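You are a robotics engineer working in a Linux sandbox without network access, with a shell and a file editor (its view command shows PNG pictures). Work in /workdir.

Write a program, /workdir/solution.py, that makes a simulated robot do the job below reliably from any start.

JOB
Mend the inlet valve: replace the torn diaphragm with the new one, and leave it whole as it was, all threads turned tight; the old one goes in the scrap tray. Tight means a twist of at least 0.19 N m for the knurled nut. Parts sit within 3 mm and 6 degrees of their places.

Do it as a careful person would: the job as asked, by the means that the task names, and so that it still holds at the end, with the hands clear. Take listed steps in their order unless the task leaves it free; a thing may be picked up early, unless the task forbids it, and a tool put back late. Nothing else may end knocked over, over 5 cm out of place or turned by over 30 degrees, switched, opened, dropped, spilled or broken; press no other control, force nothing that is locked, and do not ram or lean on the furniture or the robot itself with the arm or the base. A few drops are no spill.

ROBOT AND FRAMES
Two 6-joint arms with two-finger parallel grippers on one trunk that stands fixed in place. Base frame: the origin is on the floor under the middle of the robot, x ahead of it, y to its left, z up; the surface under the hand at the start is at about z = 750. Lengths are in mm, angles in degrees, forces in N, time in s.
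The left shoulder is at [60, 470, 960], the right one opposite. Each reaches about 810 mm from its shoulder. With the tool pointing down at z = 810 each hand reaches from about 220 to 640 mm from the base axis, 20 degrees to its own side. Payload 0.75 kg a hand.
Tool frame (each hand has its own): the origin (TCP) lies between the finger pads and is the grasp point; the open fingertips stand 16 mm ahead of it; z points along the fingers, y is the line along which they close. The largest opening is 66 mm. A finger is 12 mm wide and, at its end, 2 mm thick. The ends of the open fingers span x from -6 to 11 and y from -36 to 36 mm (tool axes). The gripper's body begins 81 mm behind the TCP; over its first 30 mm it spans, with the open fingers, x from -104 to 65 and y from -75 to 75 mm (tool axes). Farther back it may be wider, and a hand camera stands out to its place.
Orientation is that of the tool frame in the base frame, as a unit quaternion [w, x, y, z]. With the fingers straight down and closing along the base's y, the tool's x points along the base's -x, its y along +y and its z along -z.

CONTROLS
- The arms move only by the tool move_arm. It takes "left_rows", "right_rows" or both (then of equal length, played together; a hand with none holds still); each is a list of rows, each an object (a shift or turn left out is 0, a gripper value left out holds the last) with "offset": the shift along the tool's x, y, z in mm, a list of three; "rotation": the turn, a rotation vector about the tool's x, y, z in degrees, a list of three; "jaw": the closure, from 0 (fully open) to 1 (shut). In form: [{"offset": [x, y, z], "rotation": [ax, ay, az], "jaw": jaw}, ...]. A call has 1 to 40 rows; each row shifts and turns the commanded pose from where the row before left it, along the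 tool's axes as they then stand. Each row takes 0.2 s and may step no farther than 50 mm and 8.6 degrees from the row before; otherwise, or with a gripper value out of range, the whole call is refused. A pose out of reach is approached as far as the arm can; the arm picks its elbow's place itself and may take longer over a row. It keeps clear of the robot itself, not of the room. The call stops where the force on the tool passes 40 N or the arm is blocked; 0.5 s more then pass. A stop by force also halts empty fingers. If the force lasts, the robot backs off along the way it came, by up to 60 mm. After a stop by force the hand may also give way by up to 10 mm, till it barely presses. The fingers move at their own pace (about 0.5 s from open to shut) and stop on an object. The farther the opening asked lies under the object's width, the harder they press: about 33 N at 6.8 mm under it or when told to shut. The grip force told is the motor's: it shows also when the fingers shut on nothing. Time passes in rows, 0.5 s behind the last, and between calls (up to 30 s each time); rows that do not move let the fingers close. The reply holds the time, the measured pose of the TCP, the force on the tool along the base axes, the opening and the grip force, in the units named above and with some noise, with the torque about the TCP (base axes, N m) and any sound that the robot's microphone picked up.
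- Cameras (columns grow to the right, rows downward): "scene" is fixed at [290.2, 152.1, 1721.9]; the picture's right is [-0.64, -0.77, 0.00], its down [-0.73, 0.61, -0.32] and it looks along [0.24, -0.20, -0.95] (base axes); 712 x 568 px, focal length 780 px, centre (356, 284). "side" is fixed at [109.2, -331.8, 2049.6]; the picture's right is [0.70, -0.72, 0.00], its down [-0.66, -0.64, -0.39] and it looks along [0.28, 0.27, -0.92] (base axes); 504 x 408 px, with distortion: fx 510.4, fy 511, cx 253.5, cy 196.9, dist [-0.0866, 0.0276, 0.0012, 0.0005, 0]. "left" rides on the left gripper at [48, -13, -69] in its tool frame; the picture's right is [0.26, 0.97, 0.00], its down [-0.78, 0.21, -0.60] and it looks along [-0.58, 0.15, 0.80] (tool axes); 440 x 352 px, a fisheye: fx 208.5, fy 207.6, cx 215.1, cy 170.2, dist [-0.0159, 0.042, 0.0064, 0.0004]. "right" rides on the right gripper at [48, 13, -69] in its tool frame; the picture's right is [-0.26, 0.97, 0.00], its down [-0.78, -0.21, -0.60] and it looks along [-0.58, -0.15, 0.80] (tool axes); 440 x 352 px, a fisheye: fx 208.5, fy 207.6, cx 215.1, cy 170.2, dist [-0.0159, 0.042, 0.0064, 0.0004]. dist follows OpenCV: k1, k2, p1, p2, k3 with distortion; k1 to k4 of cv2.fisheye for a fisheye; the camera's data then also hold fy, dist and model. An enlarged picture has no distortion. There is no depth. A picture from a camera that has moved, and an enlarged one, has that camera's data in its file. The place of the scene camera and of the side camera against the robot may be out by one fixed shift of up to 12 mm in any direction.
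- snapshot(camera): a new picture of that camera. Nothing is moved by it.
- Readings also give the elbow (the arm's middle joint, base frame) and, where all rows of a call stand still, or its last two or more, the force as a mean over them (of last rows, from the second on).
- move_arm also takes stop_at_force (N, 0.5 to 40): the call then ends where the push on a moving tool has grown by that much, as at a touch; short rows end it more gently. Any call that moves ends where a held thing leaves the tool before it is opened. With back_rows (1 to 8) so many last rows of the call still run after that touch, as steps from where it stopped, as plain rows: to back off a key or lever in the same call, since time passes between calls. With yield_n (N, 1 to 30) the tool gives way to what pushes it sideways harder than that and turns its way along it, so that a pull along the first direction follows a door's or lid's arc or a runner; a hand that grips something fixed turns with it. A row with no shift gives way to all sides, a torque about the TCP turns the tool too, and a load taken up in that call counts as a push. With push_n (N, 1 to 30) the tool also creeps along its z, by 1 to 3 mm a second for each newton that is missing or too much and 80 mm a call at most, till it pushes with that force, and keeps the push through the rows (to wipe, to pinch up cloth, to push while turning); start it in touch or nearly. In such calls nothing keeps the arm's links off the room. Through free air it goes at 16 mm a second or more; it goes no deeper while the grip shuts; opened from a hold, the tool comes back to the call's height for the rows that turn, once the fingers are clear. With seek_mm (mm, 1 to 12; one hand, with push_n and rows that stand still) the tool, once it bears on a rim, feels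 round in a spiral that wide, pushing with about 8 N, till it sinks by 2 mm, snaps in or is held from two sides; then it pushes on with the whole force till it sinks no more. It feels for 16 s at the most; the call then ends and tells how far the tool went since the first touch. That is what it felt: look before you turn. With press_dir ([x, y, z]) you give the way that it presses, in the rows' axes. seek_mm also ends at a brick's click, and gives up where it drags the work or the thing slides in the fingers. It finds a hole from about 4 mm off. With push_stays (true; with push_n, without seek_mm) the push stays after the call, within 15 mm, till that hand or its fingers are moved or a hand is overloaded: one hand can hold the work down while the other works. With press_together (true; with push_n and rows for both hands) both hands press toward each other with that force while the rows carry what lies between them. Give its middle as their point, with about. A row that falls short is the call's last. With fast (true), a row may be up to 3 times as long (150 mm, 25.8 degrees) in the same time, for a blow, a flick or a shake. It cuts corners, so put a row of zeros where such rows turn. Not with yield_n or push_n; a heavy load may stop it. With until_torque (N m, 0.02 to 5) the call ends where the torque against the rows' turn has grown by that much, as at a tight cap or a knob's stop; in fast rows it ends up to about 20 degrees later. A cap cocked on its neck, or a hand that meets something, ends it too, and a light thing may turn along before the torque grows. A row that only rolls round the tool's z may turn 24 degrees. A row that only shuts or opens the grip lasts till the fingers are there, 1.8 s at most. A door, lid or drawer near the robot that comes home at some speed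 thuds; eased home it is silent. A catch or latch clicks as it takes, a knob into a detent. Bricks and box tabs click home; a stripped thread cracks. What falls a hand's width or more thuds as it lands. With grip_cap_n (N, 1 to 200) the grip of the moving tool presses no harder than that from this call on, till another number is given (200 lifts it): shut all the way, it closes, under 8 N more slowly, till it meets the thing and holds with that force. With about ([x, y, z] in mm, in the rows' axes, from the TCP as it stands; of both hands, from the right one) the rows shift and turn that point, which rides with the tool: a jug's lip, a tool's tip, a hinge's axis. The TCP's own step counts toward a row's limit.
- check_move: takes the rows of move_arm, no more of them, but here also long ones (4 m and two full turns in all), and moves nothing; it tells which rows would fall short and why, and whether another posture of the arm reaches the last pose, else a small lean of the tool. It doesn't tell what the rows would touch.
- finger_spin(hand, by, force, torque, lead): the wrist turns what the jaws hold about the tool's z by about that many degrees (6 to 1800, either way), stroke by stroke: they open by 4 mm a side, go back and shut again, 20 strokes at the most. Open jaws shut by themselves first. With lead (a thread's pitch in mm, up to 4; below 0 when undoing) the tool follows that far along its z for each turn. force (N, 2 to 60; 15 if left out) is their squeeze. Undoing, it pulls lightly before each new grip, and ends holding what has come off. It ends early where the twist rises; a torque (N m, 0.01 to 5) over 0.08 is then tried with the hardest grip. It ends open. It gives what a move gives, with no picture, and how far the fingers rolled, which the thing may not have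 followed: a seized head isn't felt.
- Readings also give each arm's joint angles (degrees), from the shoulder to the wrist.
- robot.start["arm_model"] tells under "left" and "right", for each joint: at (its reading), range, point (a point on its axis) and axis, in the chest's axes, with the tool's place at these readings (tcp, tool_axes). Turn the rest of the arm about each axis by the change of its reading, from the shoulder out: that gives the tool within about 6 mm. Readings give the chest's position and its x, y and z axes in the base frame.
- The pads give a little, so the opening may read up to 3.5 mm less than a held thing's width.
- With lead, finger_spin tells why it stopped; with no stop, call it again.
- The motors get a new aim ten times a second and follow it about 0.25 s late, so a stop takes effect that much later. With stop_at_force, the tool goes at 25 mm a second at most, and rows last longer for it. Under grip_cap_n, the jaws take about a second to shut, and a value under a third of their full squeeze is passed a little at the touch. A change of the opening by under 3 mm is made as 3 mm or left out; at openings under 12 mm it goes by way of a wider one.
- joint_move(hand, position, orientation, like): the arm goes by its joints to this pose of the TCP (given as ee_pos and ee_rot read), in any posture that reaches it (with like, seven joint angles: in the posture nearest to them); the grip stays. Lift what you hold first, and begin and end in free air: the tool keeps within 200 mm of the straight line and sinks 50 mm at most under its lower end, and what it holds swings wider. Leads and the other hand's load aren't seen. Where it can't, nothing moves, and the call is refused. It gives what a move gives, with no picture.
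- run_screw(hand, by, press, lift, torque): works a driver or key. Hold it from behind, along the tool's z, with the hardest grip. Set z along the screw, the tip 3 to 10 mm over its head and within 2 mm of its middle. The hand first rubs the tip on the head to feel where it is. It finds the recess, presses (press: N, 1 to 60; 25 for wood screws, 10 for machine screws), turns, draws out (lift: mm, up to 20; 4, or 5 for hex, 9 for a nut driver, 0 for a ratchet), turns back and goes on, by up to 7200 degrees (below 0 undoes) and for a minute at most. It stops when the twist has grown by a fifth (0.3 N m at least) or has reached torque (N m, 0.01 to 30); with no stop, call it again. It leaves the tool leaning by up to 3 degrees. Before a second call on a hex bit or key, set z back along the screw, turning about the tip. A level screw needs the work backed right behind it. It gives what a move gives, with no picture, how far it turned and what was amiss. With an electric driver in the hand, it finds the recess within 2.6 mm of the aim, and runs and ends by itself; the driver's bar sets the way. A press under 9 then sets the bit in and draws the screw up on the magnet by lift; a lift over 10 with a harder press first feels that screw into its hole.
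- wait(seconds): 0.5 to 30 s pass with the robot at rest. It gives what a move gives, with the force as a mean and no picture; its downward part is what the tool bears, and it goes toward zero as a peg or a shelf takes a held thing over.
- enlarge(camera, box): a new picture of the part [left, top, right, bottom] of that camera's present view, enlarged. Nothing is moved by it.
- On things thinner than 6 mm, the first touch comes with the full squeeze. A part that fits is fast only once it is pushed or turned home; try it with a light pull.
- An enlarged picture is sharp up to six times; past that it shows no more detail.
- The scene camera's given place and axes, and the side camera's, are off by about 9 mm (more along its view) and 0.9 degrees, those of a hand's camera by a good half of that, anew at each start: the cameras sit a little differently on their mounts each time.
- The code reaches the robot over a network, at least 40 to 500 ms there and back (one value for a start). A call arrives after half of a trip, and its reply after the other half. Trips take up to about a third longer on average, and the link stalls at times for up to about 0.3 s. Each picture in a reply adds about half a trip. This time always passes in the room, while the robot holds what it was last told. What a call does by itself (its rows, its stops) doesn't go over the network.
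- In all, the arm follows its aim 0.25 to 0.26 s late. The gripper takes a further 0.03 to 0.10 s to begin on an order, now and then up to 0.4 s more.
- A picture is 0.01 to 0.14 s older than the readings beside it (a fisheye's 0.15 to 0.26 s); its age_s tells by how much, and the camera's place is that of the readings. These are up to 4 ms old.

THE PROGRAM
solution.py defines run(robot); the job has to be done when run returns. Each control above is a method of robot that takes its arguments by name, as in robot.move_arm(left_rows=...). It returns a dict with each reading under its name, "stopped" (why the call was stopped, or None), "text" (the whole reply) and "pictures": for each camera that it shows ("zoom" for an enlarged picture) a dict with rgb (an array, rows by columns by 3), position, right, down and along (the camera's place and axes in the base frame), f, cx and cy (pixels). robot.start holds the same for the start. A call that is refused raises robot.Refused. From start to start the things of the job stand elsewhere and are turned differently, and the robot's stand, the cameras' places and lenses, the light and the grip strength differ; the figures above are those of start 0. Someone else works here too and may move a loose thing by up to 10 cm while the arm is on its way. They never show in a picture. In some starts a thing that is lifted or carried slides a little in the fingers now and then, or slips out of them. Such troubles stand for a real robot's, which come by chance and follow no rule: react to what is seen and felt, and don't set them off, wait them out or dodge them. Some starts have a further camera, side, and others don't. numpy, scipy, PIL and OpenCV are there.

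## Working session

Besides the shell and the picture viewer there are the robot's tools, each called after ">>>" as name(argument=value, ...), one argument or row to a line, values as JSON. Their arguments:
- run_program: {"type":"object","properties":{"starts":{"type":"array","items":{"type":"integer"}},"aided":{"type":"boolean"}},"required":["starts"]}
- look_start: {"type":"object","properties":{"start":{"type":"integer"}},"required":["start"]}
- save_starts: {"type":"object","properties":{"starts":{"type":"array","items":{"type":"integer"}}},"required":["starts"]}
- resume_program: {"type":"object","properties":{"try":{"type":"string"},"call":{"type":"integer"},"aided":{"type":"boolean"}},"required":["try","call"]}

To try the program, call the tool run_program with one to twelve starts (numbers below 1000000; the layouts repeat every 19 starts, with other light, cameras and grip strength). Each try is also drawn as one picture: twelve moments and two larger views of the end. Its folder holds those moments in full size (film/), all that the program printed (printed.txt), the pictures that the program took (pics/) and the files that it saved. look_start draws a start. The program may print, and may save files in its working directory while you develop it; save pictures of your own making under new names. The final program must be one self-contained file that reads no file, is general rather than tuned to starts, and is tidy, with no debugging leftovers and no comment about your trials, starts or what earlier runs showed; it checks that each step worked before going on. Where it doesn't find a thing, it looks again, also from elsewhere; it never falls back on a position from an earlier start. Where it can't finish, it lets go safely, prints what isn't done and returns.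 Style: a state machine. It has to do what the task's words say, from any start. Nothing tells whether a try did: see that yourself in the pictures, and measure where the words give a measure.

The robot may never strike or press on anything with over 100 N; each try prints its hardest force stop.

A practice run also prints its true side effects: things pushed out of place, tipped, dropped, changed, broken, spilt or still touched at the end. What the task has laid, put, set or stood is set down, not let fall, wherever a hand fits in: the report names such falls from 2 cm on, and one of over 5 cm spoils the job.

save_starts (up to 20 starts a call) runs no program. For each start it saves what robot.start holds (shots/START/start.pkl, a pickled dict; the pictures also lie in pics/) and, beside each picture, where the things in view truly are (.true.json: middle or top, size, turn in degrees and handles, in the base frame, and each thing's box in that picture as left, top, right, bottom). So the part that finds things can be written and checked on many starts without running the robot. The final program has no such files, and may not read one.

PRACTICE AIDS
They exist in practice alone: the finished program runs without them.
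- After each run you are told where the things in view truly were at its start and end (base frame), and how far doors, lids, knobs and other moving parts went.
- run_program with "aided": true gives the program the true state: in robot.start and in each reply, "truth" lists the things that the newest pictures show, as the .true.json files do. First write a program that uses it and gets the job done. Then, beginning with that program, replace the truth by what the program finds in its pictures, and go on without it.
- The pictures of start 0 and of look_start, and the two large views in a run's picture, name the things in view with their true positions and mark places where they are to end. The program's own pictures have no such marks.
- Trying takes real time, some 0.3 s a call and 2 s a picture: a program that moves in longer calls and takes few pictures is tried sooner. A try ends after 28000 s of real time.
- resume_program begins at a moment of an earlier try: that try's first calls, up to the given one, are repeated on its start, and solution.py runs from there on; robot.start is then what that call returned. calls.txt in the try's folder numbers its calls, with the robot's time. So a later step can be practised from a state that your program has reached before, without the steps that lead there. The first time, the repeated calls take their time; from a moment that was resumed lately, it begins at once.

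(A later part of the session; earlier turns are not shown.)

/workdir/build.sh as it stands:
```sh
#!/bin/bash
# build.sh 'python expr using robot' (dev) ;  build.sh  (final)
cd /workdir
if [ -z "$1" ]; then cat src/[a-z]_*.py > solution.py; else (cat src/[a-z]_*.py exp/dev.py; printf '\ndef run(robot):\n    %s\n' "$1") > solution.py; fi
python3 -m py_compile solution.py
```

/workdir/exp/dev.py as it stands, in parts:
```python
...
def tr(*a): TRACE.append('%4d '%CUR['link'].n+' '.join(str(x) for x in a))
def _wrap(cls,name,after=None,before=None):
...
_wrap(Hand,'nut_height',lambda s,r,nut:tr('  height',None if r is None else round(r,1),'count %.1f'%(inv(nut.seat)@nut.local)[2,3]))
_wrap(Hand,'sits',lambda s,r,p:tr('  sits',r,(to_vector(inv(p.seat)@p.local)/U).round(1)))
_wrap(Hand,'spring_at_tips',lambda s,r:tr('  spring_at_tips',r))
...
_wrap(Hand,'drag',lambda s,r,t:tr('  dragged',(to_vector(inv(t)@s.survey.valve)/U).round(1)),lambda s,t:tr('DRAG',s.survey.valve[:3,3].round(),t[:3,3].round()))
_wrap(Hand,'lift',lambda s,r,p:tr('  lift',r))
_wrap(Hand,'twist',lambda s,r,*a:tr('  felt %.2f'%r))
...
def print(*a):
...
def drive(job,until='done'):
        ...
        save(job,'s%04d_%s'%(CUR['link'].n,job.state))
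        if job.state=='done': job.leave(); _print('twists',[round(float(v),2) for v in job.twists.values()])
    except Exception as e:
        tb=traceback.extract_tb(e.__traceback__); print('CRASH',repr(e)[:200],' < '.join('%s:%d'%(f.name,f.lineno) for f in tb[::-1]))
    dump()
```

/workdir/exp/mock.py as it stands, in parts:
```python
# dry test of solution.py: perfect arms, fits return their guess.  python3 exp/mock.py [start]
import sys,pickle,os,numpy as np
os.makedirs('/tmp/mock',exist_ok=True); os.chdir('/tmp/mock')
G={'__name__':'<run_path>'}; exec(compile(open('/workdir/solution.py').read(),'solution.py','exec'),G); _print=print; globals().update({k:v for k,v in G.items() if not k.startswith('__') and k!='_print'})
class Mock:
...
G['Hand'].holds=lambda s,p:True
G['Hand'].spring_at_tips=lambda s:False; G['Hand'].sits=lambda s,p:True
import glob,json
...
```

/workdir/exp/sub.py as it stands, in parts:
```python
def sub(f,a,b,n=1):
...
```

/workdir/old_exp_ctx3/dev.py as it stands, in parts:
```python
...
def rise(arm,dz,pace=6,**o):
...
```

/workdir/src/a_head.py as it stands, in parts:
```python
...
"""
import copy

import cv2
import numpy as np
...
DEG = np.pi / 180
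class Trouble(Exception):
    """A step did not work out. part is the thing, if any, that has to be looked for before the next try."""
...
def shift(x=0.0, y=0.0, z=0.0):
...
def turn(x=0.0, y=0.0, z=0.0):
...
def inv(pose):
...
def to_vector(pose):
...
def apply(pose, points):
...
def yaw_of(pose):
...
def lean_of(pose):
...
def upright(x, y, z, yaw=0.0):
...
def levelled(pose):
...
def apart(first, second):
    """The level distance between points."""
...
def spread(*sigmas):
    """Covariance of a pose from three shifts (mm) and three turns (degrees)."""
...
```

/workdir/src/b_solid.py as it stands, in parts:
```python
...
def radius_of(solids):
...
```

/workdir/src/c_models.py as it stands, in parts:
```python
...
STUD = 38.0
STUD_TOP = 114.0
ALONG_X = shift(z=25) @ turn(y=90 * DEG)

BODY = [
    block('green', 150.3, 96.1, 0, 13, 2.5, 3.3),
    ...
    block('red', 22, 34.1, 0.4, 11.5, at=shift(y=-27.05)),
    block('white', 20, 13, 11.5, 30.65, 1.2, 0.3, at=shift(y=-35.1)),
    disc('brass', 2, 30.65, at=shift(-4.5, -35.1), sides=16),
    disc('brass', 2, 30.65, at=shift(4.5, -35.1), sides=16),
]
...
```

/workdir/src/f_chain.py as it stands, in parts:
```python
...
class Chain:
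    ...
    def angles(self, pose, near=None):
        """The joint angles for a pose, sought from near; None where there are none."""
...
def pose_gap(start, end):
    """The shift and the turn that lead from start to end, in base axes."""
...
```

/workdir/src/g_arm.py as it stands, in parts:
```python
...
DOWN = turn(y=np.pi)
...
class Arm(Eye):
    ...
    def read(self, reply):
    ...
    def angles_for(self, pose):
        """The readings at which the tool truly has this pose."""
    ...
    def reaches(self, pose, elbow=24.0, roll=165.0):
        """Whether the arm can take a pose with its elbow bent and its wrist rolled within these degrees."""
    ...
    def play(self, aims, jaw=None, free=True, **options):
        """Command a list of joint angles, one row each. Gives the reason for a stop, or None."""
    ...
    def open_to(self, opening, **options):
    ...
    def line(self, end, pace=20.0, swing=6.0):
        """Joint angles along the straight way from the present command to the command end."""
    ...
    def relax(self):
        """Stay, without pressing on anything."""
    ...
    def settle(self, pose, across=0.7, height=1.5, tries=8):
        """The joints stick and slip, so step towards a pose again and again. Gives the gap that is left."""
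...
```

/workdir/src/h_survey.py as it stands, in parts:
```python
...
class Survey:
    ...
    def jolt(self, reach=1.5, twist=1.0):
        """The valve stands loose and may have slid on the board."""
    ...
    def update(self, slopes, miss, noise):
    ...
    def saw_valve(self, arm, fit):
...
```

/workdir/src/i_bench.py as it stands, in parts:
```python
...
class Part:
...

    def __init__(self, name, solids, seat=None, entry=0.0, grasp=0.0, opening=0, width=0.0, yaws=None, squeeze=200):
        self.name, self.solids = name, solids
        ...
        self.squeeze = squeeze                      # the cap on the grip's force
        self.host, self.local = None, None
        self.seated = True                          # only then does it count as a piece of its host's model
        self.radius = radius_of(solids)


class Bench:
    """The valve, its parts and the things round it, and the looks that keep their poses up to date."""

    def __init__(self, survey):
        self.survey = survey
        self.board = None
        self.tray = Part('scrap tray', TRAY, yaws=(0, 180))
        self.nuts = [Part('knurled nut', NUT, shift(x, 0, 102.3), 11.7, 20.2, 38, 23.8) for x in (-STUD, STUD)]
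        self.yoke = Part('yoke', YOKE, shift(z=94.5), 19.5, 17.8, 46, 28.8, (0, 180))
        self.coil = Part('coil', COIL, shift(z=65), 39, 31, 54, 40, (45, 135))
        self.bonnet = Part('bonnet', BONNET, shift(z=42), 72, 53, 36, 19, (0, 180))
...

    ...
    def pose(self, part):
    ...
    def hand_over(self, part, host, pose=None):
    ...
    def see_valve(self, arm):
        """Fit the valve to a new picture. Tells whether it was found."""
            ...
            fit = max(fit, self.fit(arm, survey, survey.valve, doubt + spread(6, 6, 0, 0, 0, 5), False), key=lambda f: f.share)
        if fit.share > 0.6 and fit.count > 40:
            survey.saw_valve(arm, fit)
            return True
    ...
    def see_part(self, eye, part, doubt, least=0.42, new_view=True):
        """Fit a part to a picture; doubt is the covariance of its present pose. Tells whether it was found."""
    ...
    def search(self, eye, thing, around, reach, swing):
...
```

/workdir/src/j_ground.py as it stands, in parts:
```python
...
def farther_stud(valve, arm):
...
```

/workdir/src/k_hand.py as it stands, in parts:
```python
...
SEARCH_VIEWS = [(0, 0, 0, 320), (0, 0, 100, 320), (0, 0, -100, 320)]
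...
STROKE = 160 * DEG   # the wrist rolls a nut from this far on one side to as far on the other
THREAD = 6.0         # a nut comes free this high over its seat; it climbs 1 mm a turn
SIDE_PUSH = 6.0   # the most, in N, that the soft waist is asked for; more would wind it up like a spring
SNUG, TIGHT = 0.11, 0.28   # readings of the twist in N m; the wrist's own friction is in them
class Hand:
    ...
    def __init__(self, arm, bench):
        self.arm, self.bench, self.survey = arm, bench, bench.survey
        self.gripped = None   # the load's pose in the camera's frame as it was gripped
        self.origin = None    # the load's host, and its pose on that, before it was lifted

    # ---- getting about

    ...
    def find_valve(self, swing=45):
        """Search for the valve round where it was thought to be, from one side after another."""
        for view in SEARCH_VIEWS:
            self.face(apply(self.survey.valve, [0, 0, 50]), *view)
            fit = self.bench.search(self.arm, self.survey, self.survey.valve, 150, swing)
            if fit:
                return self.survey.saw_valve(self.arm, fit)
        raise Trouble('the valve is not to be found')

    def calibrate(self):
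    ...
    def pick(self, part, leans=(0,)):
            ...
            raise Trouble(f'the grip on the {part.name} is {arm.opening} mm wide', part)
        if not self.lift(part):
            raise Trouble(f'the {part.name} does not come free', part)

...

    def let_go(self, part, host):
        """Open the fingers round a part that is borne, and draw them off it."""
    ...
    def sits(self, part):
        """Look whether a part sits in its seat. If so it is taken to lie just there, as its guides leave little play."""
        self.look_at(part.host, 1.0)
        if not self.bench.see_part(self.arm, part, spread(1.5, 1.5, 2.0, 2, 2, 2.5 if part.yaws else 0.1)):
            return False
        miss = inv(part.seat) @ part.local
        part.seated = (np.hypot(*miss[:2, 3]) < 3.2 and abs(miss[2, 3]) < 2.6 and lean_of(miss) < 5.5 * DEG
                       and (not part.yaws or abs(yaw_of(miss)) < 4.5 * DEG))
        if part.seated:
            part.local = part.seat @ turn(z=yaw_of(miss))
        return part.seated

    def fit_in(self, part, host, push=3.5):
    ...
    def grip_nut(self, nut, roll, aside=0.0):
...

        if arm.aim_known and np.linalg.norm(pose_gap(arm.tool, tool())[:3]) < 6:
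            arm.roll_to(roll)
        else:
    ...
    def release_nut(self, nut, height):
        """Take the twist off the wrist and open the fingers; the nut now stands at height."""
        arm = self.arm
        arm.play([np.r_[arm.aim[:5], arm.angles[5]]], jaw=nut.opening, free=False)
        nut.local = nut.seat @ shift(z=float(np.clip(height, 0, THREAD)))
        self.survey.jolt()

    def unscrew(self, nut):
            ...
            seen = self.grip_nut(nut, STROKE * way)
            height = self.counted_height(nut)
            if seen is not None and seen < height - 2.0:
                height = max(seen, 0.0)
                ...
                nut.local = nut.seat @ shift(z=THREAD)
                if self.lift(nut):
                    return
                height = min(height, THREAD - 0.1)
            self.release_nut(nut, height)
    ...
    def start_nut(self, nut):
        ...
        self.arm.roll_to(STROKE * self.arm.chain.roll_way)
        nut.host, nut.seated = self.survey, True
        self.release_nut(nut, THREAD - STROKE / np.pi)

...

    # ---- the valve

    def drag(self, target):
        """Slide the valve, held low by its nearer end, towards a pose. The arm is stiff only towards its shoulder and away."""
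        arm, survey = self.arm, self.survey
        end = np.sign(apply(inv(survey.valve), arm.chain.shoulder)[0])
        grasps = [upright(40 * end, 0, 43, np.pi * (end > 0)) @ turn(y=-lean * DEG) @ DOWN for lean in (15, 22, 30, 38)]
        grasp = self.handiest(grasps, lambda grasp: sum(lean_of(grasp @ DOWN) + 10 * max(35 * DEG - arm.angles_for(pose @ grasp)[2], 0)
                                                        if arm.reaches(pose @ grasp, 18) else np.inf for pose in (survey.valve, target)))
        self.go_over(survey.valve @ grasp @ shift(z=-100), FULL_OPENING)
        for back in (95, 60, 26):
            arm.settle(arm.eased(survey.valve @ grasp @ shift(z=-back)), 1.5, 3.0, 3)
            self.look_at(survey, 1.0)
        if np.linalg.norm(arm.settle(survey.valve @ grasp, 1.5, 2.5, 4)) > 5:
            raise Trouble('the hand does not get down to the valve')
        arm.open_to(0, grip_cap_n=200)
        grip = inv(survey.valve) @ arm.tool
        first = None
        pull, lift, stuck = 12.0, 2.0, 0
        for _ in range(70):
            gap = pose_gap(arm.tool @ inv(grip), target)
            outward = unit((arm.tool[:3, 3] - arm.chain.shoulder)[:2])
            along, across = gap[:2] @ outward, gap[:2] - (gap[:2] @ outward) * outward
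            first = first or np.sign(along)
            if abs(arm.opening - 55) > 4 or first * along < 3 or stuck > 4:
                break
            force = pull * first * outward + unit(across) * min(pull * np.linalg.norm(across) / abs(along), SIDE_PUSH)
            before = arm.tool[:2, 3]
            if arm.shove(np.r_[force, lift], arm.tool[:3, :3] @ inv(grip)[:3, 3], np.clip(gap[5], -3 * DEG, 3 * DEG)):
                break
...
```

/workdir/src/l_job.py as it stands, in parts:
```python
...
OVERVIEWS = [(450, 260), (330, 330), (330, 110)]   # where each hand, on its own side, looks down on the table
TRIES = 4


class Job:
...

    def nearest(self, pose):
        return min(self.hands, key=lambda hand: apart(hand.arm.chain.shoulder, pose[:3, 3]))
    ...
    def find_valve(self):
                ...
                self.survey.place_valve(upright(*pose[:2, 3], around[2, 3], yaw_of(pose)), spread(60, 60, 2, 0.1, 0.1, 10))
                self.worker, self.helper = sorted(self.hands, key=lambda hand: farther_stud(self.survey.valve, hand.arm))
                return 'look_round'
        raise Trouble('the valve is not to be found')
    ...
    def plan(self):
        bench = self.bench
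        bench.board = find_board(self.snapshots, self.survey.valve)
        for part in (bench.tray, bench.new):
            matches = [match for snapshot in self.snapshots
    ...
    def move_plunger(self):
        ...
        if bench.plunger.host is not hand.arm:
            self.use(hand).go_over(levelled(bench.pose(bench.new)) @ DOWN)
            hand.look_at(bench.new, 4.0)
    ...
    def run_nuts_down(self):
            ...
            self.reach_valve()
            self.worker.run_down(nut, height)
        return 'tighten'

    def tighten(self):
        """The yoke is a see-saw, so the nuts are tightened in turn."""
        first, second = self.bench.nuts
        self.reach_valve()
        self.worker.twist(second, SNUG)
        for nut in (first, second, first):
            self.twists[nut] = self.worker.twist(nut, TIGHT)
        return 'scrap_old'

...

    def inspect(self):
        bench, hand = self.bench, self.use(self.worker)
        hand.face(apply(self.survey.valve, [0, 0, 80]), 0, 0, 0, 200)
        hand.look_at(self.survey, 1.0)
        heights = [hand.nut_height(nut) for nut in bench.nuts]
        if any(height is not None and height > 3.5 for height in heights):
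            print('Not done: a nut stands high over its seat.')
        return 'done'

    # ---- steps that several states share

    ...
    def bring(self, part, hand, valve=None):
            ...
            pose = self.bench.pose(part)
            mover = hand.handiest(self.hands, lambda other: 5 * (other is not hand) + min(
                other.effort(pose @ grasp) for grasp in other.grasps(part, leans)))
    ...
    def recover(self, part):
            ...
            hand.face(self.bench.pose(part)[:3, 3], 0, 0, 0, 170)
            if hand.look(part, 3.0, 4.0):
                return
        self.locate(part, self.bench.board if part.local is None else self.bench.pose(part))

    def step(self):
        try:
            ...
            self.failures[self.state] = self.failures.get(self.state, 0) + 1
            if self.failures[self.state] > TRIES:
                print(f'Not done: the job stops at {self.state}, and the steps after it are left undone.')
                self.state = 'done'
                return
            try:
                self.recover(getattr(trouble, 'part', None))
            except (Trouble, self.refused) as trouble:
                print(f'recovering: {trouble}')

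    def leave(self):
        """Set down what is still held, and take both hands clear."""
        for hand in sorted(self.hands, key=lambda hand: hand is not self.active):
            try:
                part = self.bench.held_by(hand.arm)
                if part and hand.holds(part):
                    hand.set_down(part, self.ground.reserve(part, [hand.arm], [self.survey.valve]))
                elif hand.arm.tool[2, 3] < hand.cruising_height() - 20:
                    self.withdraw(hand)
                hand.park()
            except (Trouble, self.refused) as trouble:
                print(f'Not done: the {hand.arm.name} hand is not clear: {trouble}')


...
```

```bash
cd /workdir && cat > /tmp/fix1.py <<'E'
exec(open('/workdir/exp/sub.py').read())
K='src/k_hand.py'; J='src/l_job.py'; B='src/i_bench.py'
# find_valve
sub(K,'''        for view in SEARCH_VIEWS:
            self.face(apply(self.survey.valve, [0, 0, 50]), *view)
            fit = self.bench.search(self.arm, self.survey, self.survey.valve, 150, swing)
            if fit:
                return self.survey.saw_valve(self.arm, fit)
''','''        for view in SEARCH_VIEWS:
            self.face(apply(self.survey.valve, [0, 0, 50]), *view)
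            fit = self.bench.search(self.arm, self.survey, self.survey.valve, 150, swing)
            if fit:
                return self.survey.saw_valve(self.arm, fit)
            swing = max(swing, 85)
''')
# lift
a=open('/workdir/'+K).read()
i=a.index("        if not self.lift(part):\n            raise Trouble(f'the {part.name} does not come free'"); j=a.index("    def let_go(")
a=a[:i]+'''        self.take(part)
        arm.rise(arm.tool[2, 3] + 8, 2.0)
        self.lift(part)

    def take(self, part):
        """Note that a gripped part goes with the hand from now on."""
        arm, bench = self.arm, self.bench
        in_tool = inv(arm.tool) @ bench.pose(part)
        in_tool[1, 3] = 0
        self.origin, self.gripped_at = (part.host, part.local), arm.tool[2, 3]
        bench.hand_over(part, arm, arm.tool @ in_tool)
        self.gripped = part.local
        self.survey.jolt(0.7, 0.5)

    def lift(self, part):
        """Lift a gripped part out of its guides, and check that it has come along."""
        if self.holds(part):
            self.arm.rise(self.gripped_at + 14 + (0 if self.origin[0] is None else part.entry), 6.0)
        self.check_load(part)

'''+a[j:]
open('/workdir/'+K,'w').write(a)
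sub(K,'''        self.gripped = None   # the load's pose in the camera's frame as it was gripped
        self.origin = None    # the load's host, and its pose on that, before it was lifted
''','''        self.gripped = None      # the load's pose in the camera's frame as it was gripped
        self.gripped_at = None   # the tool's height at that moment
        self.origin = None       # the load's host, and its pose on that, before it was lifted
''')
sub(K,'''        self.look_at(part.host, 1.0)
        if not self.bench.see_part(self.arm, part, spread(1.5, 1.5, 2.0, 2, 2, 2.5 if part.yaws else 0.1)):
            return False
        miss = inv(part.seat) @ part.local
        part.seated = (np.hypot(*miss[:2, 3]) < 3.2 and abs(miss[2, 3]) < 2.6 and lean_of(miss) < 5.5 * DEG
                       and (not part.yaws or abs(yaw_of(miss)) < 4.5 * DEG))
        if part.seated:
            part.local = part.seat @ turn(z=yaw_of(miss))
        return part.seated
''','''        self.look_at(part.host, 1.0)
        return self.bench.see_part(self.arm, part, spread(1.5, 1.5, 2.0, 2, 2, 2.5 if part.yaws else 0.1)) and part.judge_seat()
''')
sub(K,'''"""Look whether a part sits in its seat. If so it is taken to lie just there, as its guides leave little play."""''','''"""Look whether a part sits in its seat."""''')
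sub(B,'''        self.radius = radius_of(solids)

''','''        self.radius = radius_of(solids)

    def judge_seat(self):
        """Whether it was seen in its seat or on its thread. If so it is taken to lie just there, as there is little play."""
        miss = inv(self.seat) @ self.local
        height = np.clip(miss[2, 3], 0, self.thread)
        self.seated = (np.hypot(*miss[:2, 3]) < 3.2 and abs(miss[2, 3] - height) < 2.6 and lean_of(miss) < 5.5 * DEG
                       and (not self.yaws or abs(yaw_of(miss)) < 4.5 * DEG))
        if self.seated:
            self.local = self.seat @ upright(0, 0, height, yaw_of(miss))
        return self.seated

''')
sub(B,"yaws=None, squeeze=200):","yaws=None, squeeze=200, thread=0.0):")
sub(B,'''        self.host, self.local = None, None
''','''        self.thread = thread                        # how high over its seat it comes off its thread
        self.host, self.local = None, None
''')
sub(B,"11.7, 20.2, 38, 23.8) for x","11.7, 20.2, 38, 23.8, thread=THREAD) for x")
sub(K,"THREAD = 6.0         # a nut comes free this high over its seat; it climbs 1 mm a turn\n","")
sub('src/c_models.py',"STUD_TOP = 114.0\n","STUD_TOP = 114.0\nTHREAD = 6.0   # a nut comes free this high over its seat; it climbs 1 mm a turn\nPLUG = shift(y=-35.1)\n")
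sub('src/c_models.py',"at=shift(y=-35.1))","at=PLUG)")
sub('src/c_models.py',"at=shift(-4.5, -35.1)","at=PLUG @ shift(-4.5)")
sub('src/c_models.py',"at=shift(4.5, -35.1)","at=PLUG @ shift(4.5)")
sub(B,'''        if fit.share > 0.6 and fit.count > 40:
''','''        miss = pose_gap(survey.valve, arm.camera @ fit.pose)
        expected = np.linalg.norm(miss[:3]) < 2.5 and np.linalg.norm(miss[3:]) < 1.5 * DEG
        if fit.share > (0.5 if expected else 0.6) and fit.count > 40:
''')
# nuts
sub(K,'''        if arm.aim_known and np.linalg.norm(pose_gap(arm.tool, tool())[:3]) < 6:
''','''        gap = pose_gap(tool(), arm.tool)
        if arm.aim_known and np.hypot(*gap[:2]) < 5 and 0 < gap[2] < 18:
''')
sub(K,'''        """Take the twist off the wrist and open the fingers; the nut now stands at height."""
        arm = self.arm
        arm.play([np.r_[arm.aim[:5], arm.angles[5]]], jaw=nut.opening, free=False)
        nut.local = nut.seat @ shift(z=float(np.clip(height, 0, THREAD)))
        self.survey.jolt()
''','''        """Take the strain off the arm, open the fingers and raise them well off the yoke; the nut now stands at height."""
        arm = self.arm
        arm.relax()
        arm.open_to(nut.opening)
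        arm.rise(arm.tool[2, 3] + 6, 6.0)
        nut.host, nut.local, nut.seated = self.survey, nut.seat @ shift(z=np.clip(height, 0, THREAD)), True
        self.survey.jolt()

    def comes_free(self):
        """Try the gripped nut with a light pull."""
        for height in (8, 12):
            self.arm.rise(self.gripped_at + height, 2.0)
            if self.arm.tool[2, 3] > self.gripped_at + 4:
                return True
        return False
''')
sub(K,'''            height = self.counted_height(nut)
            if seen is not None and seen < height - 2.0:''','''            height = min(self.counted_height(nut), THREAD)
            if seen is not None and seen < height - 2.0:''')
sub(K,'''                if self.lift(nut):
                    return
''','''                self.take(nut)
                if self.comes_free():
                    return self.lift(nut)
''')
sub(K,'''        nut.host, nut.seated = self.survey, True
        self.release_nut(nut, THREAD - STROKE / np.pi)''','''        self.release_nut(nut, THREAD - STROKE / np.pi)''')
# drag
a=open('/workdir/'+K).read()
i=a.index("        end = np.sign(apply(inv(survey.valve), arm.chain.shoulder)[0])"); j=a.index("        self.go_over(survey.valve @ grasp @ shift(z=-100)")
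a=a[:i]+'''
        def grasp_at(end, lean, side):
            return upright(40 * end, 0, 34, np.pi * (end > 0)) @ turn(x=side * DEG) @ shift(z=9) @ turn(y=-lean * DEG) @ DOWN

        def cost(choice):
            tools = [pose @ grasp_at(*choice) for pose in (survey.valve, target)]
            stretch = sum(max(35 - arm.angles_for(tool)[2] / DEG, 0) if arm.reaches(tool, 18) else np.inf for tool in tools)
            return abs(choice[1] - 15) + 6 * abs(choice[2]) + 5 * stretch + apart(tools[0][:3, 3], arm.chain.shoulder)

        grasp = grasp_at(*self.handiest(list(itertools.product((1, -1), (0, 8, 15, 22, 30, 38), (0, -3, 3, -6, 6))), cost))
'''+a[j:]
open('/workdir/'+K,'w').write(a)
sub('src/a_head.py',"import copy\n","import copy\nimport itertools\n")
sub(K,'''    # ---- the valve

''','''    # ---- the valve

    def coil_turn(self):
        """Look how far the coil, which is free to turn on its tube, stands out of line."""
        coil = self.bench.coil
        for roll in (0, 50, -50):
            self.face((self.bench.pose(coil) @ PLUG)[:3, 3], 0, 0, roll, 170)
            coil.seated = False
            seen = self.bench.see_valve(self.arm) and self.bench.see_part(self.arm, coil, spread(0.7, 0.7, 0.7, 0.3, 0.3, 6))
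            coil.local, coil.seated = coil.seat @ turn(z=yaw_of(coil.local)), True
            if seen:
                return abs(yaw_of(coil.local))
        raise Trouble('the coil does not show well')

    def straighten_coil(self):
        """Pinch the coil's plug where it is to be, which turns the coil there."""
        arm = self.arm
        grasps = [self.bench.coil.seat @ PLUG @ upright(0, -1, 38, yaw * DEG) @ DOWN for yaw in (90, -90)]
        grasp = self.handiest(grasps, lambda grasp: self.effort(self.survey.valve @ grasp))
        self.go_over(self.survey.valve @ grasp, 40)
        arm.settle(shift(z=26) @ self.survey.valve @ grasp, 2.0, 4.0, 3)
        self.look_at(self.survey, 1.0)
        if np.linalg.norm(arm.settle(self.survey.valve @ grasp, 0.5, 1.5)) > 3:
            raise Trouble('the hand does not get down to the plug')
        arm.open_to(0, grip_cap_n=8)
        arm.open_to(40, grip_cap_n=200)
        arm.rise(arm.tool[2, 3] + 30, 6.0)

''')
# job
sub(J,'''                self.worker, self.helper = sorted(self.hands, key=lambda hand: farther_stud(self.survey.valve, hand.arm))
''','''                self.choose_worker()
''')
sub(J,'''    def nearest(self, pose):''','''    def choose_worker(self):
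        self.worker, self.helper = sorted(self.hands, key=lambda hand: farther_stud(self.survey.valve, hand.arm))

    def nearest(self, pose):''')
sub(J,'''        bench = self.bench
        bench.board = find_board''','''        bench = self.bench
        self.choose_worker()
        bench.board = find_board''')
sub(J,"self.use(hand).go_over(levelled(bench.pose(bench.new)) @ DOWN)","self.use(hand).face(bench.pose(bench.new)[:3, 3], 0, 0, 0, 170)")
sub(J,"lambda other: 5 * (other is not hand)","lambda other: 1.5 * (other is not hand)")
sub(J,'''            self.worker.run_down(nut, height)
        return 'tighten'
''','''            self.worker.run_down(nut, height)
        return 'line_up_coil'

    def line_up_coil(self):
        self.reach_valve()
        for allowed in (2.5, 3, 3.5, 4):
            if self.use(self.worker).coil_turn() < allowed * DEG:
                return 'tighten'
            self.worker.straighten_coil()
        raise Trouble('the coil does not come into line')
''')
sub(J,'''            if hand.look(part, 3.0, 4.0):
                return
''','''            if hand.look(part, 3.0, 4.0):
                if part.host is not self.bench.tray:
                    part.judge_seat()
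                return
''')
D='exp/dev.py'
sub(D,"_wrap(Hand,'sits',lambda s,r,p:tr('  sits',r,(to_vector(inv(p.seat)@p.local)/U).round(1)))","_wrap(Part,'judge_seat',lambda p,r:tr('  sits',r,LAST['miss']),lambda p:LAST.update(miss=(to_vector(inv(p.seat)@p.local)/U).round(1)))\n_wrap(Hand,'coil_turn',lambda s,r:tr('  coil turn %.1f'%(yaw_of(s.bench.coil.local)/DEG)))")
sub(D,"_wrap(Hand,'lift',lambda s,r,p:tr('  lift',r))","_wrap(Hand,'comes_free',lambda s,r:tr('  free',r))")
sub('exp/mock.py',"G['Hand'].sits=lambda s,p:True","G['Hand'].sits=lambda s,p:p.judge_seat()")
E
python3 /tmp/fix1.py && ./build.sh "drive(begin(robot))" && python3 -W ignore exp/mock.py 2 7 10 14
```

```text
twists [0.35, 0.35]
mock 2 t 1152 calls 780
twists [0.35, 0.35]
mock 7 t 1130 calls 780
twists [0.35, 0.35]
mock 10 t 1151 calls 794
twists [0.35, 0.35]
mock 14 t 1159 calls 808
```

```bash
cd /workdir && cat > /tmp/fix2.py <<'E'
exec(open('/workdir/exp/sub.py').read())
K='src/k_hand.py'; J='src/l_job.py'; B='src/i_bench.py'
sub(B,"19.5, 17.8, 46","19.5, 18.4, 46")
a=open('/workdir/'+J).read()
i=a.index("    def inspect(self):"); j=a.index("    # ---- steps that several")
a=a[:i]+'''    def inspect(self):
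        hand = self.use(self.worker)
        for roll in (0, 60, -60):
            hand.face(apply(self.survey.valve, [0, 0, 80]), 0, 0, roll, 200)
            hand.look_at(self.survey, 1.0)
            if all((hand.nut_height(nut) or 0) < 3.5 for nut in self.bench.nuts):
                return 'done'
        raise Trouble('a nut stands high over its seat')

'''+a[j:]
open('/workdir/'+J,'w').write(a)
sub(J,'''            if self.failures[self.state] > TRIES:
                print(f'Not done: the job stops at {self.state}, and the steps after it are left undone.')
                self.state = 'done'
                return
            try:
                self.recover(getattr(trouble, 'part', None))
            except (Trouble, self.refused) as trouble:
                print(f'recovering: {trouble}')

    def leave(self):
        """Set down what is still held, and take both hands clear."""
''','''            if self.failures[self.state] > TRIES:
                print(f'Not done: {self.state} is given up.')
                self.leave()
                self.state = CARRY_ON.get(self.state, 'done')
                return
            try:
                self.recover(getattr(trouble, 'part', None))
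            except (Trouble, self.refused) as trouble:
                print(f'recovering: {trouble}')

    def report(self):
        bench = self.bench
        lacks = [f'the {part.name} is not fitted' for part in (bench.new, bench.bonnet, bench.coil, bench.yoke) if part not in self.fitted]
        if len(self.twists) < len(bench.nuts):
            lacks.append('the nuts are not tightened')
        if bench.old.host is not bench.tray:
            lacks.append('the torn diaphragm is not in the scrap tray')
        print('Not done: ' + '; '.join(lacks) + '.' if lacks else 'The valve is mended, and the torn diaphragm lies in the scrap tray.')

    def leave(self):
        """Set down what is still held, and take both hands clear."""
''')
sub(J,'''TRIES = 4
''','''TRIES = 5   # how often a state is taken up again
CARRY_ON = {'line_up_coil': 'tighten', 'tighten': 'scrap_old', 'scrap_old': 'put_back', 'put_back': 'inspect'}   # after giving one up
''')
sub(J,'''    job.leave()
''','''    job.leave()
    job.report()
''')
sub('exp/dev.py',"job.leave(); _print","job.leave(); job.report(); _print")
E
python3 /tmp/fix2.py && ./build.sh "drive(begin(robot))" && python3 -W ignore exp/mock.py 11
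```

```text
The valve is mended, and the torn diaphragm lies in the scrap tray. @782
twists [0.35, 0.35]
mock 11 t 1121 calls 782
```

>>> run_program(
  starts=[2,7,10,11,12,14],
  aided=true,
)

```text
start 2: the program ran to its end; ended at 1400 s after 975 calls; force stops 2, the hardest at 40 N; side effects: none; picture: runs/040_start2/film.png
truly, at the start (base frame, mm): inlet valve body middle [471.0, -48.0, 816.0], turned -44.0 degrees; new diaphragm middle [473.0, -227.0, 770.0], turned 163.0 degrees; valve bonnet middle [471.0, -48.0, 832.0], turned -44.0 degrees; spacer ring middle [471.0, -48.0, 819.0], turned -44.0 degrees; solenoid coil middle [463.0, -57.0, 839.0], turned -44.0 degrees; yoke plate middle [471.0, -48.0, 857.0], turned -44.0 degrees; coil plug middle [447.0, -73.0, 842.0], turned -44.0 degrees; knurled nut middle [444.0, -22.0, 869.0], turned -44.0 degrees; knurled nut middle [499.0, -75.0, 869.0], turned -44.0 degrees; inlet scrap top [410.0, 187.0, 763.0], turned -88.0 degrees; scrap tray middle [410.0, 187.0, 770.0], turned -88.0 degrees; inlet valve parts board middle [476.0, -27.0, 754.0], turned -88.0 degrees
truly, at the end (base frame, mm): inlet valve body middle [466.0, -44.0, 816.0], turned -31.0 degrees; new diaphragm middle [467.0, -44.0, 800.0], turned 117.0 degrees; valve bonnet middle [467.0, -45.0, 832.0], turned -31.0 degrees; spacer ring middle [467.0, -45.0, 819.0], turned -31.0 degrees; solenoid coil middle [461.0, -55.0, 839.0], turned -31.0 degrees; yoke plate middle [467.0, -45.0, 857.0], turned -31.0 degrees; coil plug middle [449.0, -75.0, 842.0], turned -31.0 degrees; knurled nut middle [434.0, -25.0, 869.0], turned -132.0 degrees; knurled nut middle [499.0, -64.0, 869.0], turned -166.0 degrees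; inlet scrap top [410.0, 186.0, 763.0], turned -88.0 degrees; scrap tray middle [410.0, 186.0, 770.0], turned -88.0 degrees; teal napkin middle [619.0, -506.0, 769.0], its own corners [[691.0, -514.0, 752.0], [665.0, -587.0, 751.0], [624.0, -536.0, 799.0], [642.0, -422.0, 751.0]], 26% lying open; green shorts middle [702.0, 478.0, 781.0], its own corners (two of the hem, then the upper outer ends) [[743.0, 525.0, 751.0], [636.0, 505.0, 751.0], [624.0, 494.0, 784.0], [699.0, 584.0, 752.0]], the middle of its top edge [622.0, 444.0, 807.0], 22% lying open
The valve is mended, and the torn diaphragm lies in the scrap tray. @975
twists [0.36, 0.34]

start 7: the program ran to its end; ended at 1223 s after 922 calls; force stops 0; side effects: none; picture: runs/040_start7/film.png
truly, at the start (base frame, mm): inlet valve body middle [457.0, 55.0, 816.0], turned -91.0 degrees; new diaphragm middle [411.0, -187.0, 770.0], turned 10.0 degrees; valve bonnet middle [457.0, 55.0, 832.0], turned -91.0 degrees; spacer ring middle [457.0, 55.0, 819.0], turned -91.0 degrees; solenoid coil middle [446.0, 56.0, 839.0], turned -91.0 degrees; yoke plate middle [457.0, 55.0, 857.0], turned -91.0 degrees; coil plug middle [422.0, 56.0, 842.0], turned -91.0 degrees; knurled nut middle [458.0, 93.0, 869.0], turned -91.0 degrees; knurled nut middle [457.0, 17.0, 869.0], turned -91.0 degrees; inlet scrap top [423.0, 244.0, 763.0], turned -93.0 degrees; scrap tray middle [423.0, 244.0, 770.0], turned -93.0 degrees; inlet valve parts board middle [470.0, 25.0, 754.0], turned -93.0 degrees
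truly, at the end (base frame, mm): inlet valve body middle [459.0, 56.0, 816.0], turned -89.0 degrees; new diaphragm middle [459.0, 56.0, 800.0], turned 1.0 degrees; valve bonnet middle [458.0, 56.0, 832.0], turned -89.0 degrees; spacer ring middle [457.0, 56.0, 819.0], turned -89.0 degrees; solenoid coil middle [446.0, 56.0, 839.0], turned -89.0 degrees; yoke plate middle [459.0, 56.0, 857.0], turned -89.0 degrees; coil plug middle [423.0, 56.0, 842.0], turned -89.0 degrees; knurled nut middle [458.0, 94.0, 869.0], turned 177.0 degrees; knurled nut middle [459.0, 18.0, 869.0], turned 151.0 degrees; inlet scrap top [425.0, 243.0, 763.0], turned -93.0 degrees; scrap tray middle [425.0, 243.0, 770.0], turned -93.0 degrees; teal napkin middle [620.0, -455.0, 769.0], its own corners [[691.0, -463.0, 752.0], [665.0, -537.0, 751.0], [624.0, -486.0, 799.0], [642.0, -372.0, 751.0]], 26% lying open; green shorts middle [702.0, 529.0, 781.0], its own corners (two of the hem, then the upper outer ends) [[742.0, 575.0, 751.0], [636.0, 556.0, 751.0], [624.0, 544.0, 784.0], [699.0, 634.0, 752.0]], the middle of its top edge [622.0, 494.0, 807.0], 22% lying open
The valve is mended, and the torn diaphragm lies in the scrap tray. @922
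twists [0.35, 0.39]

start 10: the program ran to its end; ended at 909 s after 731 calls; force stops 0; side effects: none; picture: runs/040_start10/film.png
truly, at the start (base frame, mm): inlet valve body middle [438.0, -17.0, 816.0], turned -96.0 degrees; new diaphragm middle [453.0, -206.0, 770.0], turned 138.0 degrees; valve bonnet middle [438.0, -17.0, 832.0], turned -96.0 degrees; spacer ring middle [438.0, -17.0, 819.0], turned -96.0 degrees; solenoid coil middle [427.0, -16.0, 839.0], turned -96.0 degrees; yoke plate middle [438.0, -17.0, 857.0], turned -96.0 degrees; coil plug middle [404.0, -13.0, 842.0], turned -96.0 degrees; knurled nut middle [442.0, 21.0, 869.0], turned -96.0 degrees; knurled nut middle [434.0, -55.0, 869.0], turned -96.0 degrees; inlet scrap top [417.0, 146.0, 763.0], turned -92.0 degrees; scrap tray middle [417.0, 146.0, 770.0], turned -92.0 degrees; inlet valve parts board middle [471.0, -71.0, 754.0], turned -92.0 degrees
truly, at the end (base frame, mm): inlet valve body middle [403.0, -60.0, 816.0], turned -93.0 degrees; new diaphragm middle [404.0, -60.0, 800.0], turned -148.0 degrees; plunger middle [404.0, -60.0, 819.0], turned -79.0 degrees; return spring middle [403.0, -60.0, 835.0], turned -79.0 degrees; valve bonnet middle [278.0, -167.0, 781.0], turned -150.0 degrees; spacer ring middle [279.0, -167.0, 768.0], turned -149.0 degrees; solenoid coil middle [401.0, -456.0, 765.0], turned -120.0 degrees; yoke plate middle [435.0, -302.0, 763.0], turned -150.0 degrees; coil plug middle [380.0, -444.0, 768.0], turned -120.0 degrees; knurled nut middle [260.0, -53.0, 757.0], turned 39.0 degrees; knurled nut middle [520.0, -254.0, 766.0], turned -26.0 degrees; inlet scrap top [417.0, 145.0, 763.0], turned -92.0 degrees; scrap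 tray middle [417.0, 145.0, 770.0], turned -92.0 degrees; teal napkin middle [620.0, -505.0, 769.0], its own corners [[691.0, -513.0, 752.0], [665.0, -587.0, 751.0], [624.0, -536.0, 799.0], [642.0, -422.0, 751.0]], 26% lying open; green shorts middle [702.0, 479.0, 781.0], its own corners (two of the hem, then the upper outer ends) [[742.0, 525.0, 751.0], [636.0, 506.0, 751.0], [624.0, 494.0, 784.0], [699.0, 584.0, 752.0]], the middle of its top edge [622.0, 444.0, 807.0], 22% lying open
plan: the new diaphragm is not to be found @165
build_up: the valve is not where it was @579
recovering: the valve is not to be found @601
build_up: the valve is not where it was @629
build_up: the valve is not where it was @643
recovering: the valve is not to be found @665
build_up: the valve is not where it was @693
build_up: the valve is not where it was @705
build_up: the valve is not where it was @716
Not done: build_up is given up. @716
Not done: the bonnet is not fitted; the coil is not fitted; the yoke is not fitted; the nuts are not tightened; the torn diaphragm is not in the scrap tray. @731
twists []

start 11: the program ran to its end; ended at 1378 s after 974 calls; force stops 0; side effects: none; picture: runs/040_start11/film.png
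truly, at the start (base frame, mm): inlet valve body middle [476.0, 47.0, 816.0], turned -102.0 degrees; new diaphragm middle [421.0, -160.0, 770.0], turned -118.0 degrees; valve bonnet middle [476.0, 47.0, 832.0], turned -102.0 degrees; spacer ring middle [476.0, 47.0, 819.0], turned -102.0 degrees; solenoid coil middle [465.0, 49.0, 839.0], turned -102.0 degrees; yoke plate middle [476.0, 47.0, 857.0], turned -102.0 degrees; coil plug middle [442.0, 54.0, 842.0], turned -102.0 degrees; knurled nut middle [484.0, 84.0, 869.0], turned -102.0 degrees; knurled nut middle [469.0, 10.0, 869.0], turned -102.0 degrees; inlet scrap top [428.0, 200.0, 763.0], turned -87.0 degrees; scrap tray middle [428.0, 200.0, 770.0], turned -87.0 degrees; inlet valve parts board middle [500.0, -11.0, 754.0], turned -87.0 degrees
truly, at the end (base frame, mm): inlet valve body middle [477.0, 50.0, 816.0], turned -100.0 degrees; new diaphragm middle [477.0, 50.0, 800.0], turned -152.0 degrees; valve bonnet middle [478.0, 50.0, 832.0], turned -100.0 degrees; spacer ring middle [478.0, 51.0, 819.0], turned -100.0 degrees; solenoid coil middle [467.0, 53.0, 839.0], turned -100.0 degrees; yoke plate middle [478.0, 50.0, 857.0], turned -100.0 degrees; coil plug middle [444.0, 57.0, 842.0], turned -100.0 degrees; knurled nut middle [484.0, 88.0, 869.0], turned -174.0 degrees; knurled nut middle [470.0, 13.0, 869.0], turned 115.0 degrees; torn diaphragm middle [428.0, 210.0, 774.0], turned 4.0 degrees; inlet scrap top [429.0, 210.0, 763.0], turned -87.0 degrees; scrap tray middle [429.0, 210.0, 770.0], turned -87.0 degrees; teal napkin middle [619.0, -456.0, 769.0], its own corners [[691.0, -464.0, 752.0], [665.0, -537.0, 751.0], [624.0, -486.0, 799.0], [642.0, -372.0, 751.0]], 26% lying open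; green shorts middle [702.0, 528.0, 781.0], its own corners (two of the hem, then the upper outer ends) [[743.0, 575.0, 751.0], [636.0, 555.0, 751.0], [624.0, 544.0, 784.0], [699.0, 634.0, 752.0]], the middle of its top edge [622.0, 494.0, 807.0], 22% lying open
take_off_nuts: the hand does not get down to a nut @361
The valve is mended, and the torn diaphragm lies in the scrap tray. @974
twists [0.3, 0.35]

start 12: the program ran to its end; ended at 1483 s after 1028 calls; force stops 0; side effects: none; picture: runs/040_start12/film.png
truly, at the start (base frame, mm): inlet valve body middle [479.0, -56.0, 816.0], turned -72.0 degrees; new diaphragm middle [500.0, -266.0, 770.0], turned 40.0 degrees; valve bonnet middle [479.0, -56.0, 832.0], turned -72.0 degrees; spacer ring middle [479.0, -56.0, 819.0], turned -72.0 degrees; solenoid coil middle [468.0, -60.0, 839.0], turned -72.0 degrees; yoke plate middle [479.0, -56.0, 857.0], turned -72.0 degrees; coil plug middle [445.0, -67.0, 842.0], turned -72.0 degrees; knurled nut middle [467.0, -20.0, 869.0], turned -72.0 degrees; knurled nut middle [490.0, -93.0, 869.0], turned -72.0 degrees; inlet scrap top [401.0, 183.0, 763.0], turned -83.0 degrees; scrap tray middle [401.0, 183.0, 770.0], turned -83.0 degrees; inlet valve parts board middle [487.0, -23.0, 754.0], turned -83.0 degrees
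truly, at the end (base frame, mm): inlet valve body middle [476.0, -60.0, 816.0], turned -75.0 degrees; new diaphragm middle [476.0, -60.0, 800.0], turned 123.0 degrees; valve bonnet middle [476.0, -59.0, 832.0], turned -75.0 degrees; spacer ring middle [477.0, -59.0, 819.0], turned -75.0 degrees; solenoid coil middle [466.0, -62.0, 839.0], turned -75.0 degrees; yoke plate middle [477.0, -59.0, 857.0], turned -75.0 degrees; coil plug middle [443.0, -68.0, 842.0], turned -75.0 degrees; knurled nut middle [467.0, -23.0, 869.0], turned 166.0 degrees; knurled nut middle [486.0, -97.0, 869.0], turned 175.0 degrees; torn diaphragm middle [400.0, 183.0, 774.0], turned -114.0 degrees; inlet scrap top [401.0, 183.0, 763.0], turned -83.0 degrees; scrap tray middle [401.0, 183.0, 770.0], turned -83.0 degrees; teal napkin middle [619.0, -506.0, 769.0], its own corners [[691.0, -514.0, 752.0], [665.0, -587.0, 751.0], [624.0, -536.0, 799.0], [642.0, -422.0, 751.0]], 26% lying open; green shorts middle [702.0, 478.0, 781.0], its own corners (two of the hem, then the upper outer ends) [[743.0, 525.0, 751.0], [636.0, 505.0, 751.0], [624.0, 494.0, 784.0], [699.0, 584.0, 752.0]], the middle of its top edge [622.0, 444.0, 807.0], 22% lying open
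scrap_old: the torn diaphragm is not where it was @923
The valve is mended, and the torn diaphragm lies in the scrap tray. @1028
twists [0.35, 0.35]

start 14: the program ran to its end; ended at 1255 s after 960 calls; force stops 0; side effects: none; picture: runs/040_start14/film.png
truly, at the start (base frame, mm): inlet valve body middle [501.0, -84.0, 816.0], turned -128.0 degrees; new diaphragm middle [466.0, -266.0, 770.0], turned -45.0 degrees; valve bonnet middle [501.0, -84.0, 832.0], turned -128.0 degrees; spacer ring middle [501.0, -84.0, 819.0], turned -128.0 degrees; solenoid coil middle [492.0, -77.0, 839.0], turned -128.0 degrees; yoke plate middle [501.0, -84.0, 857.0], turned -128.0 degrees; coil plug middle [474.0, -62.0, 842.0], turned -128.0 degrees; knurled nut middle [525.0, -54.0, 869.0], turned -128.0 degrees; knurled nut middle [478.0, -114.0, 869.0], turned -128.0 degrees; inlet scrap top [452.0, 174.0, 763.0], turned -90.0 degrees; scrap tray middle [452.0, 174.0, 770.0], turned -90.0 degrees; inlet valve parts board middle [511.0, -41.0, 754.0], turned -90.0 degrees
truly, at the end (base frame, mm): inlet valve body middle [500.0, -89.0, 816.0], turned -129.0 degrees; new diaphragm middle [500.0, -88.0, 800.0], turned -12.0 degrees; valve bonnet middle [499.0, -89.0, 832.0], turned -129.0 degrees; spacer ring middle [499.0, -89.0, 819.0], turned -130.0 degrees; solenoid coil middle [490.0, -81.0, 839.0], turned -130.0 degrees; yoke plate middle [499.0, -88.0, 857.0], turned -129.0 degrees; coil plug middle [471.0, -66.0, 842.0], turned -130.0 degrees; knurled nut middle [524.0, -59.0, 869.0], turned 129.0 degrees; knurled nut middle [476.0, -118.0, 869.0], turned 82.0 degrees; torn diaphragm middle [451.0, 174.0, 774.0], turned -91.0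 degrees; inlet scrap top [450.0, 172.0, 763.0], turned -90.0 degrees; scrap tray middle [450.0, 172.0, 770.0], turned -90.0 degrees; teal napkin middle [620.0, -505.0, 769.0], its own corners [[691.0, -513.0, 752.0], [665.0, -587.0, 751.0], [624.0, -536.0, 799.0], [642.0, -422.0, 751.0]], 26% lying open; green shorts middle [702.0, 479.0, 781.0], its own corners (two of the hem, then the upper outer ends) [[742.0, 525.0, 751.0], [636.0, 506.0, 751.0], [624.0, 494.0, 784.0], [699.0, 584.0, 752.0]], the middle of its top edge [622.0, 444.0, 807.0], 22% lying open
The valve is mended, and the torn diaphragm lies in the scrap tray. @960
twists [0.38, 0.38]
```

```bash
cd /workdir; ls runs/040_start2 runs/040_start2/film; grep -n "STOP\|PRINT\|SOUND" runs/040_start*/trace.txt | cut -c1-170
```

```text
runs/040_start2:
calls.txt
film
film.png
log.pkl
pics
printed.txt
s0000_find_valve.pkl
s0012_look_round.pkl
s0094_plan.pkl
s0106_bring_near.pkl
s0189_take_off_nuts.pkl
s0371_strip.pkl
s0446_move_plunger.pkl
s0480_take_out_old.pkl
s0511_build_up.pkl
s0667_run_nuts_down.pkl
s0833_line_up_coil.pkl
s0838_tighten.pkl
s0908_scrap_old.pkl
s0936_put_back.pkl
s0969_inspect.pkl
s0973_done.pkl
shots.pkl
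solution.py
trace.txt

runs/040_start2/film:
00_0s.png
01_47s.png
02_94s.png
03_159s.png
04_226s.png
05_347s.png
06_482s.png
07_699s.png
08_819s.png
09_1008s.png
10_1180s.png
11_1400s.png
runs/040_start10/trace.txt:77: 165 PRINT plan: the new diaphragm is not to be found
runs/040_start10/trace.txt:369: 579 PRINT build_up: the valve is not where it was
runs/040_start10/trace.txt:383: 601 PRINT recovering: the valve is not to be found
runs/040_start10/trace.txt:402: 629 PRINT build_up: the valve is not where it was
runs/040_start10/trace.txt:416: 643 PRINT build_up: the valve is not where it was
runs/040_start10/trace.txt:430: 665 PRINT recovering: the valve is not to be found
runs/040_start10/trace.txt:450: 693 PRINT build_up: the valve is not where it was
runs/040_start10/trace.txt:461: 705 PRINT build_up: the valve is not where it was
runs/040_start10/trace.txt:471: 716 PRINT build_up: the valve is not where it was
runs/040_start10/trace.txt:472: 716 PRINT Not done: build_up is given up.
runs/040_start10/trace.txt:480: 731 PRINT Not done: the bonnet is not fitted; the coil is not fitted; the yoke is not fitted; the nuts are not tightened; the torn diaphra
runs/040_start11/trace.txt:218: 361 PRINT take_off_nuts: the hand does not get down to a nut
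runs/040_start11/trace.txt:627: 974 PRINT The valve is mended, and the torn diaphragm lies in the scrap tray.
runs/040_start12/trace.txt:557: 923 PRINT scrap_old: the torn diaphragm is not where it was
runs/040_start12/trace.txt:625:1028 PRINT The valve is mended, and the torn diaphragm lies in the scrap tray.
runs/040_start14/trace.txt:630: 960 PRINT The valve is mended, and the torn diaphragm lies in the scrap tray.
runs/040_start2/trace.txt:61: 129   STOP stopped in row 1 (right hand): the force on the tool passed its limit at 40 N (the readings are from
runs/040_start2/trace.txt:78: 153   STOP stopped in row 1 (right hand): the force on the tool passed its limit at 40 N (the readings are from
runs/040_start2/trace.txt:632: 975 PRINT The valve is mended, and the torn diaphragm lies in the scrap tray.
runs/040_start7/trace.txt:597: 922 PRINT The valve is mended, and the torn diaphragm lies in the scrap tray.
```

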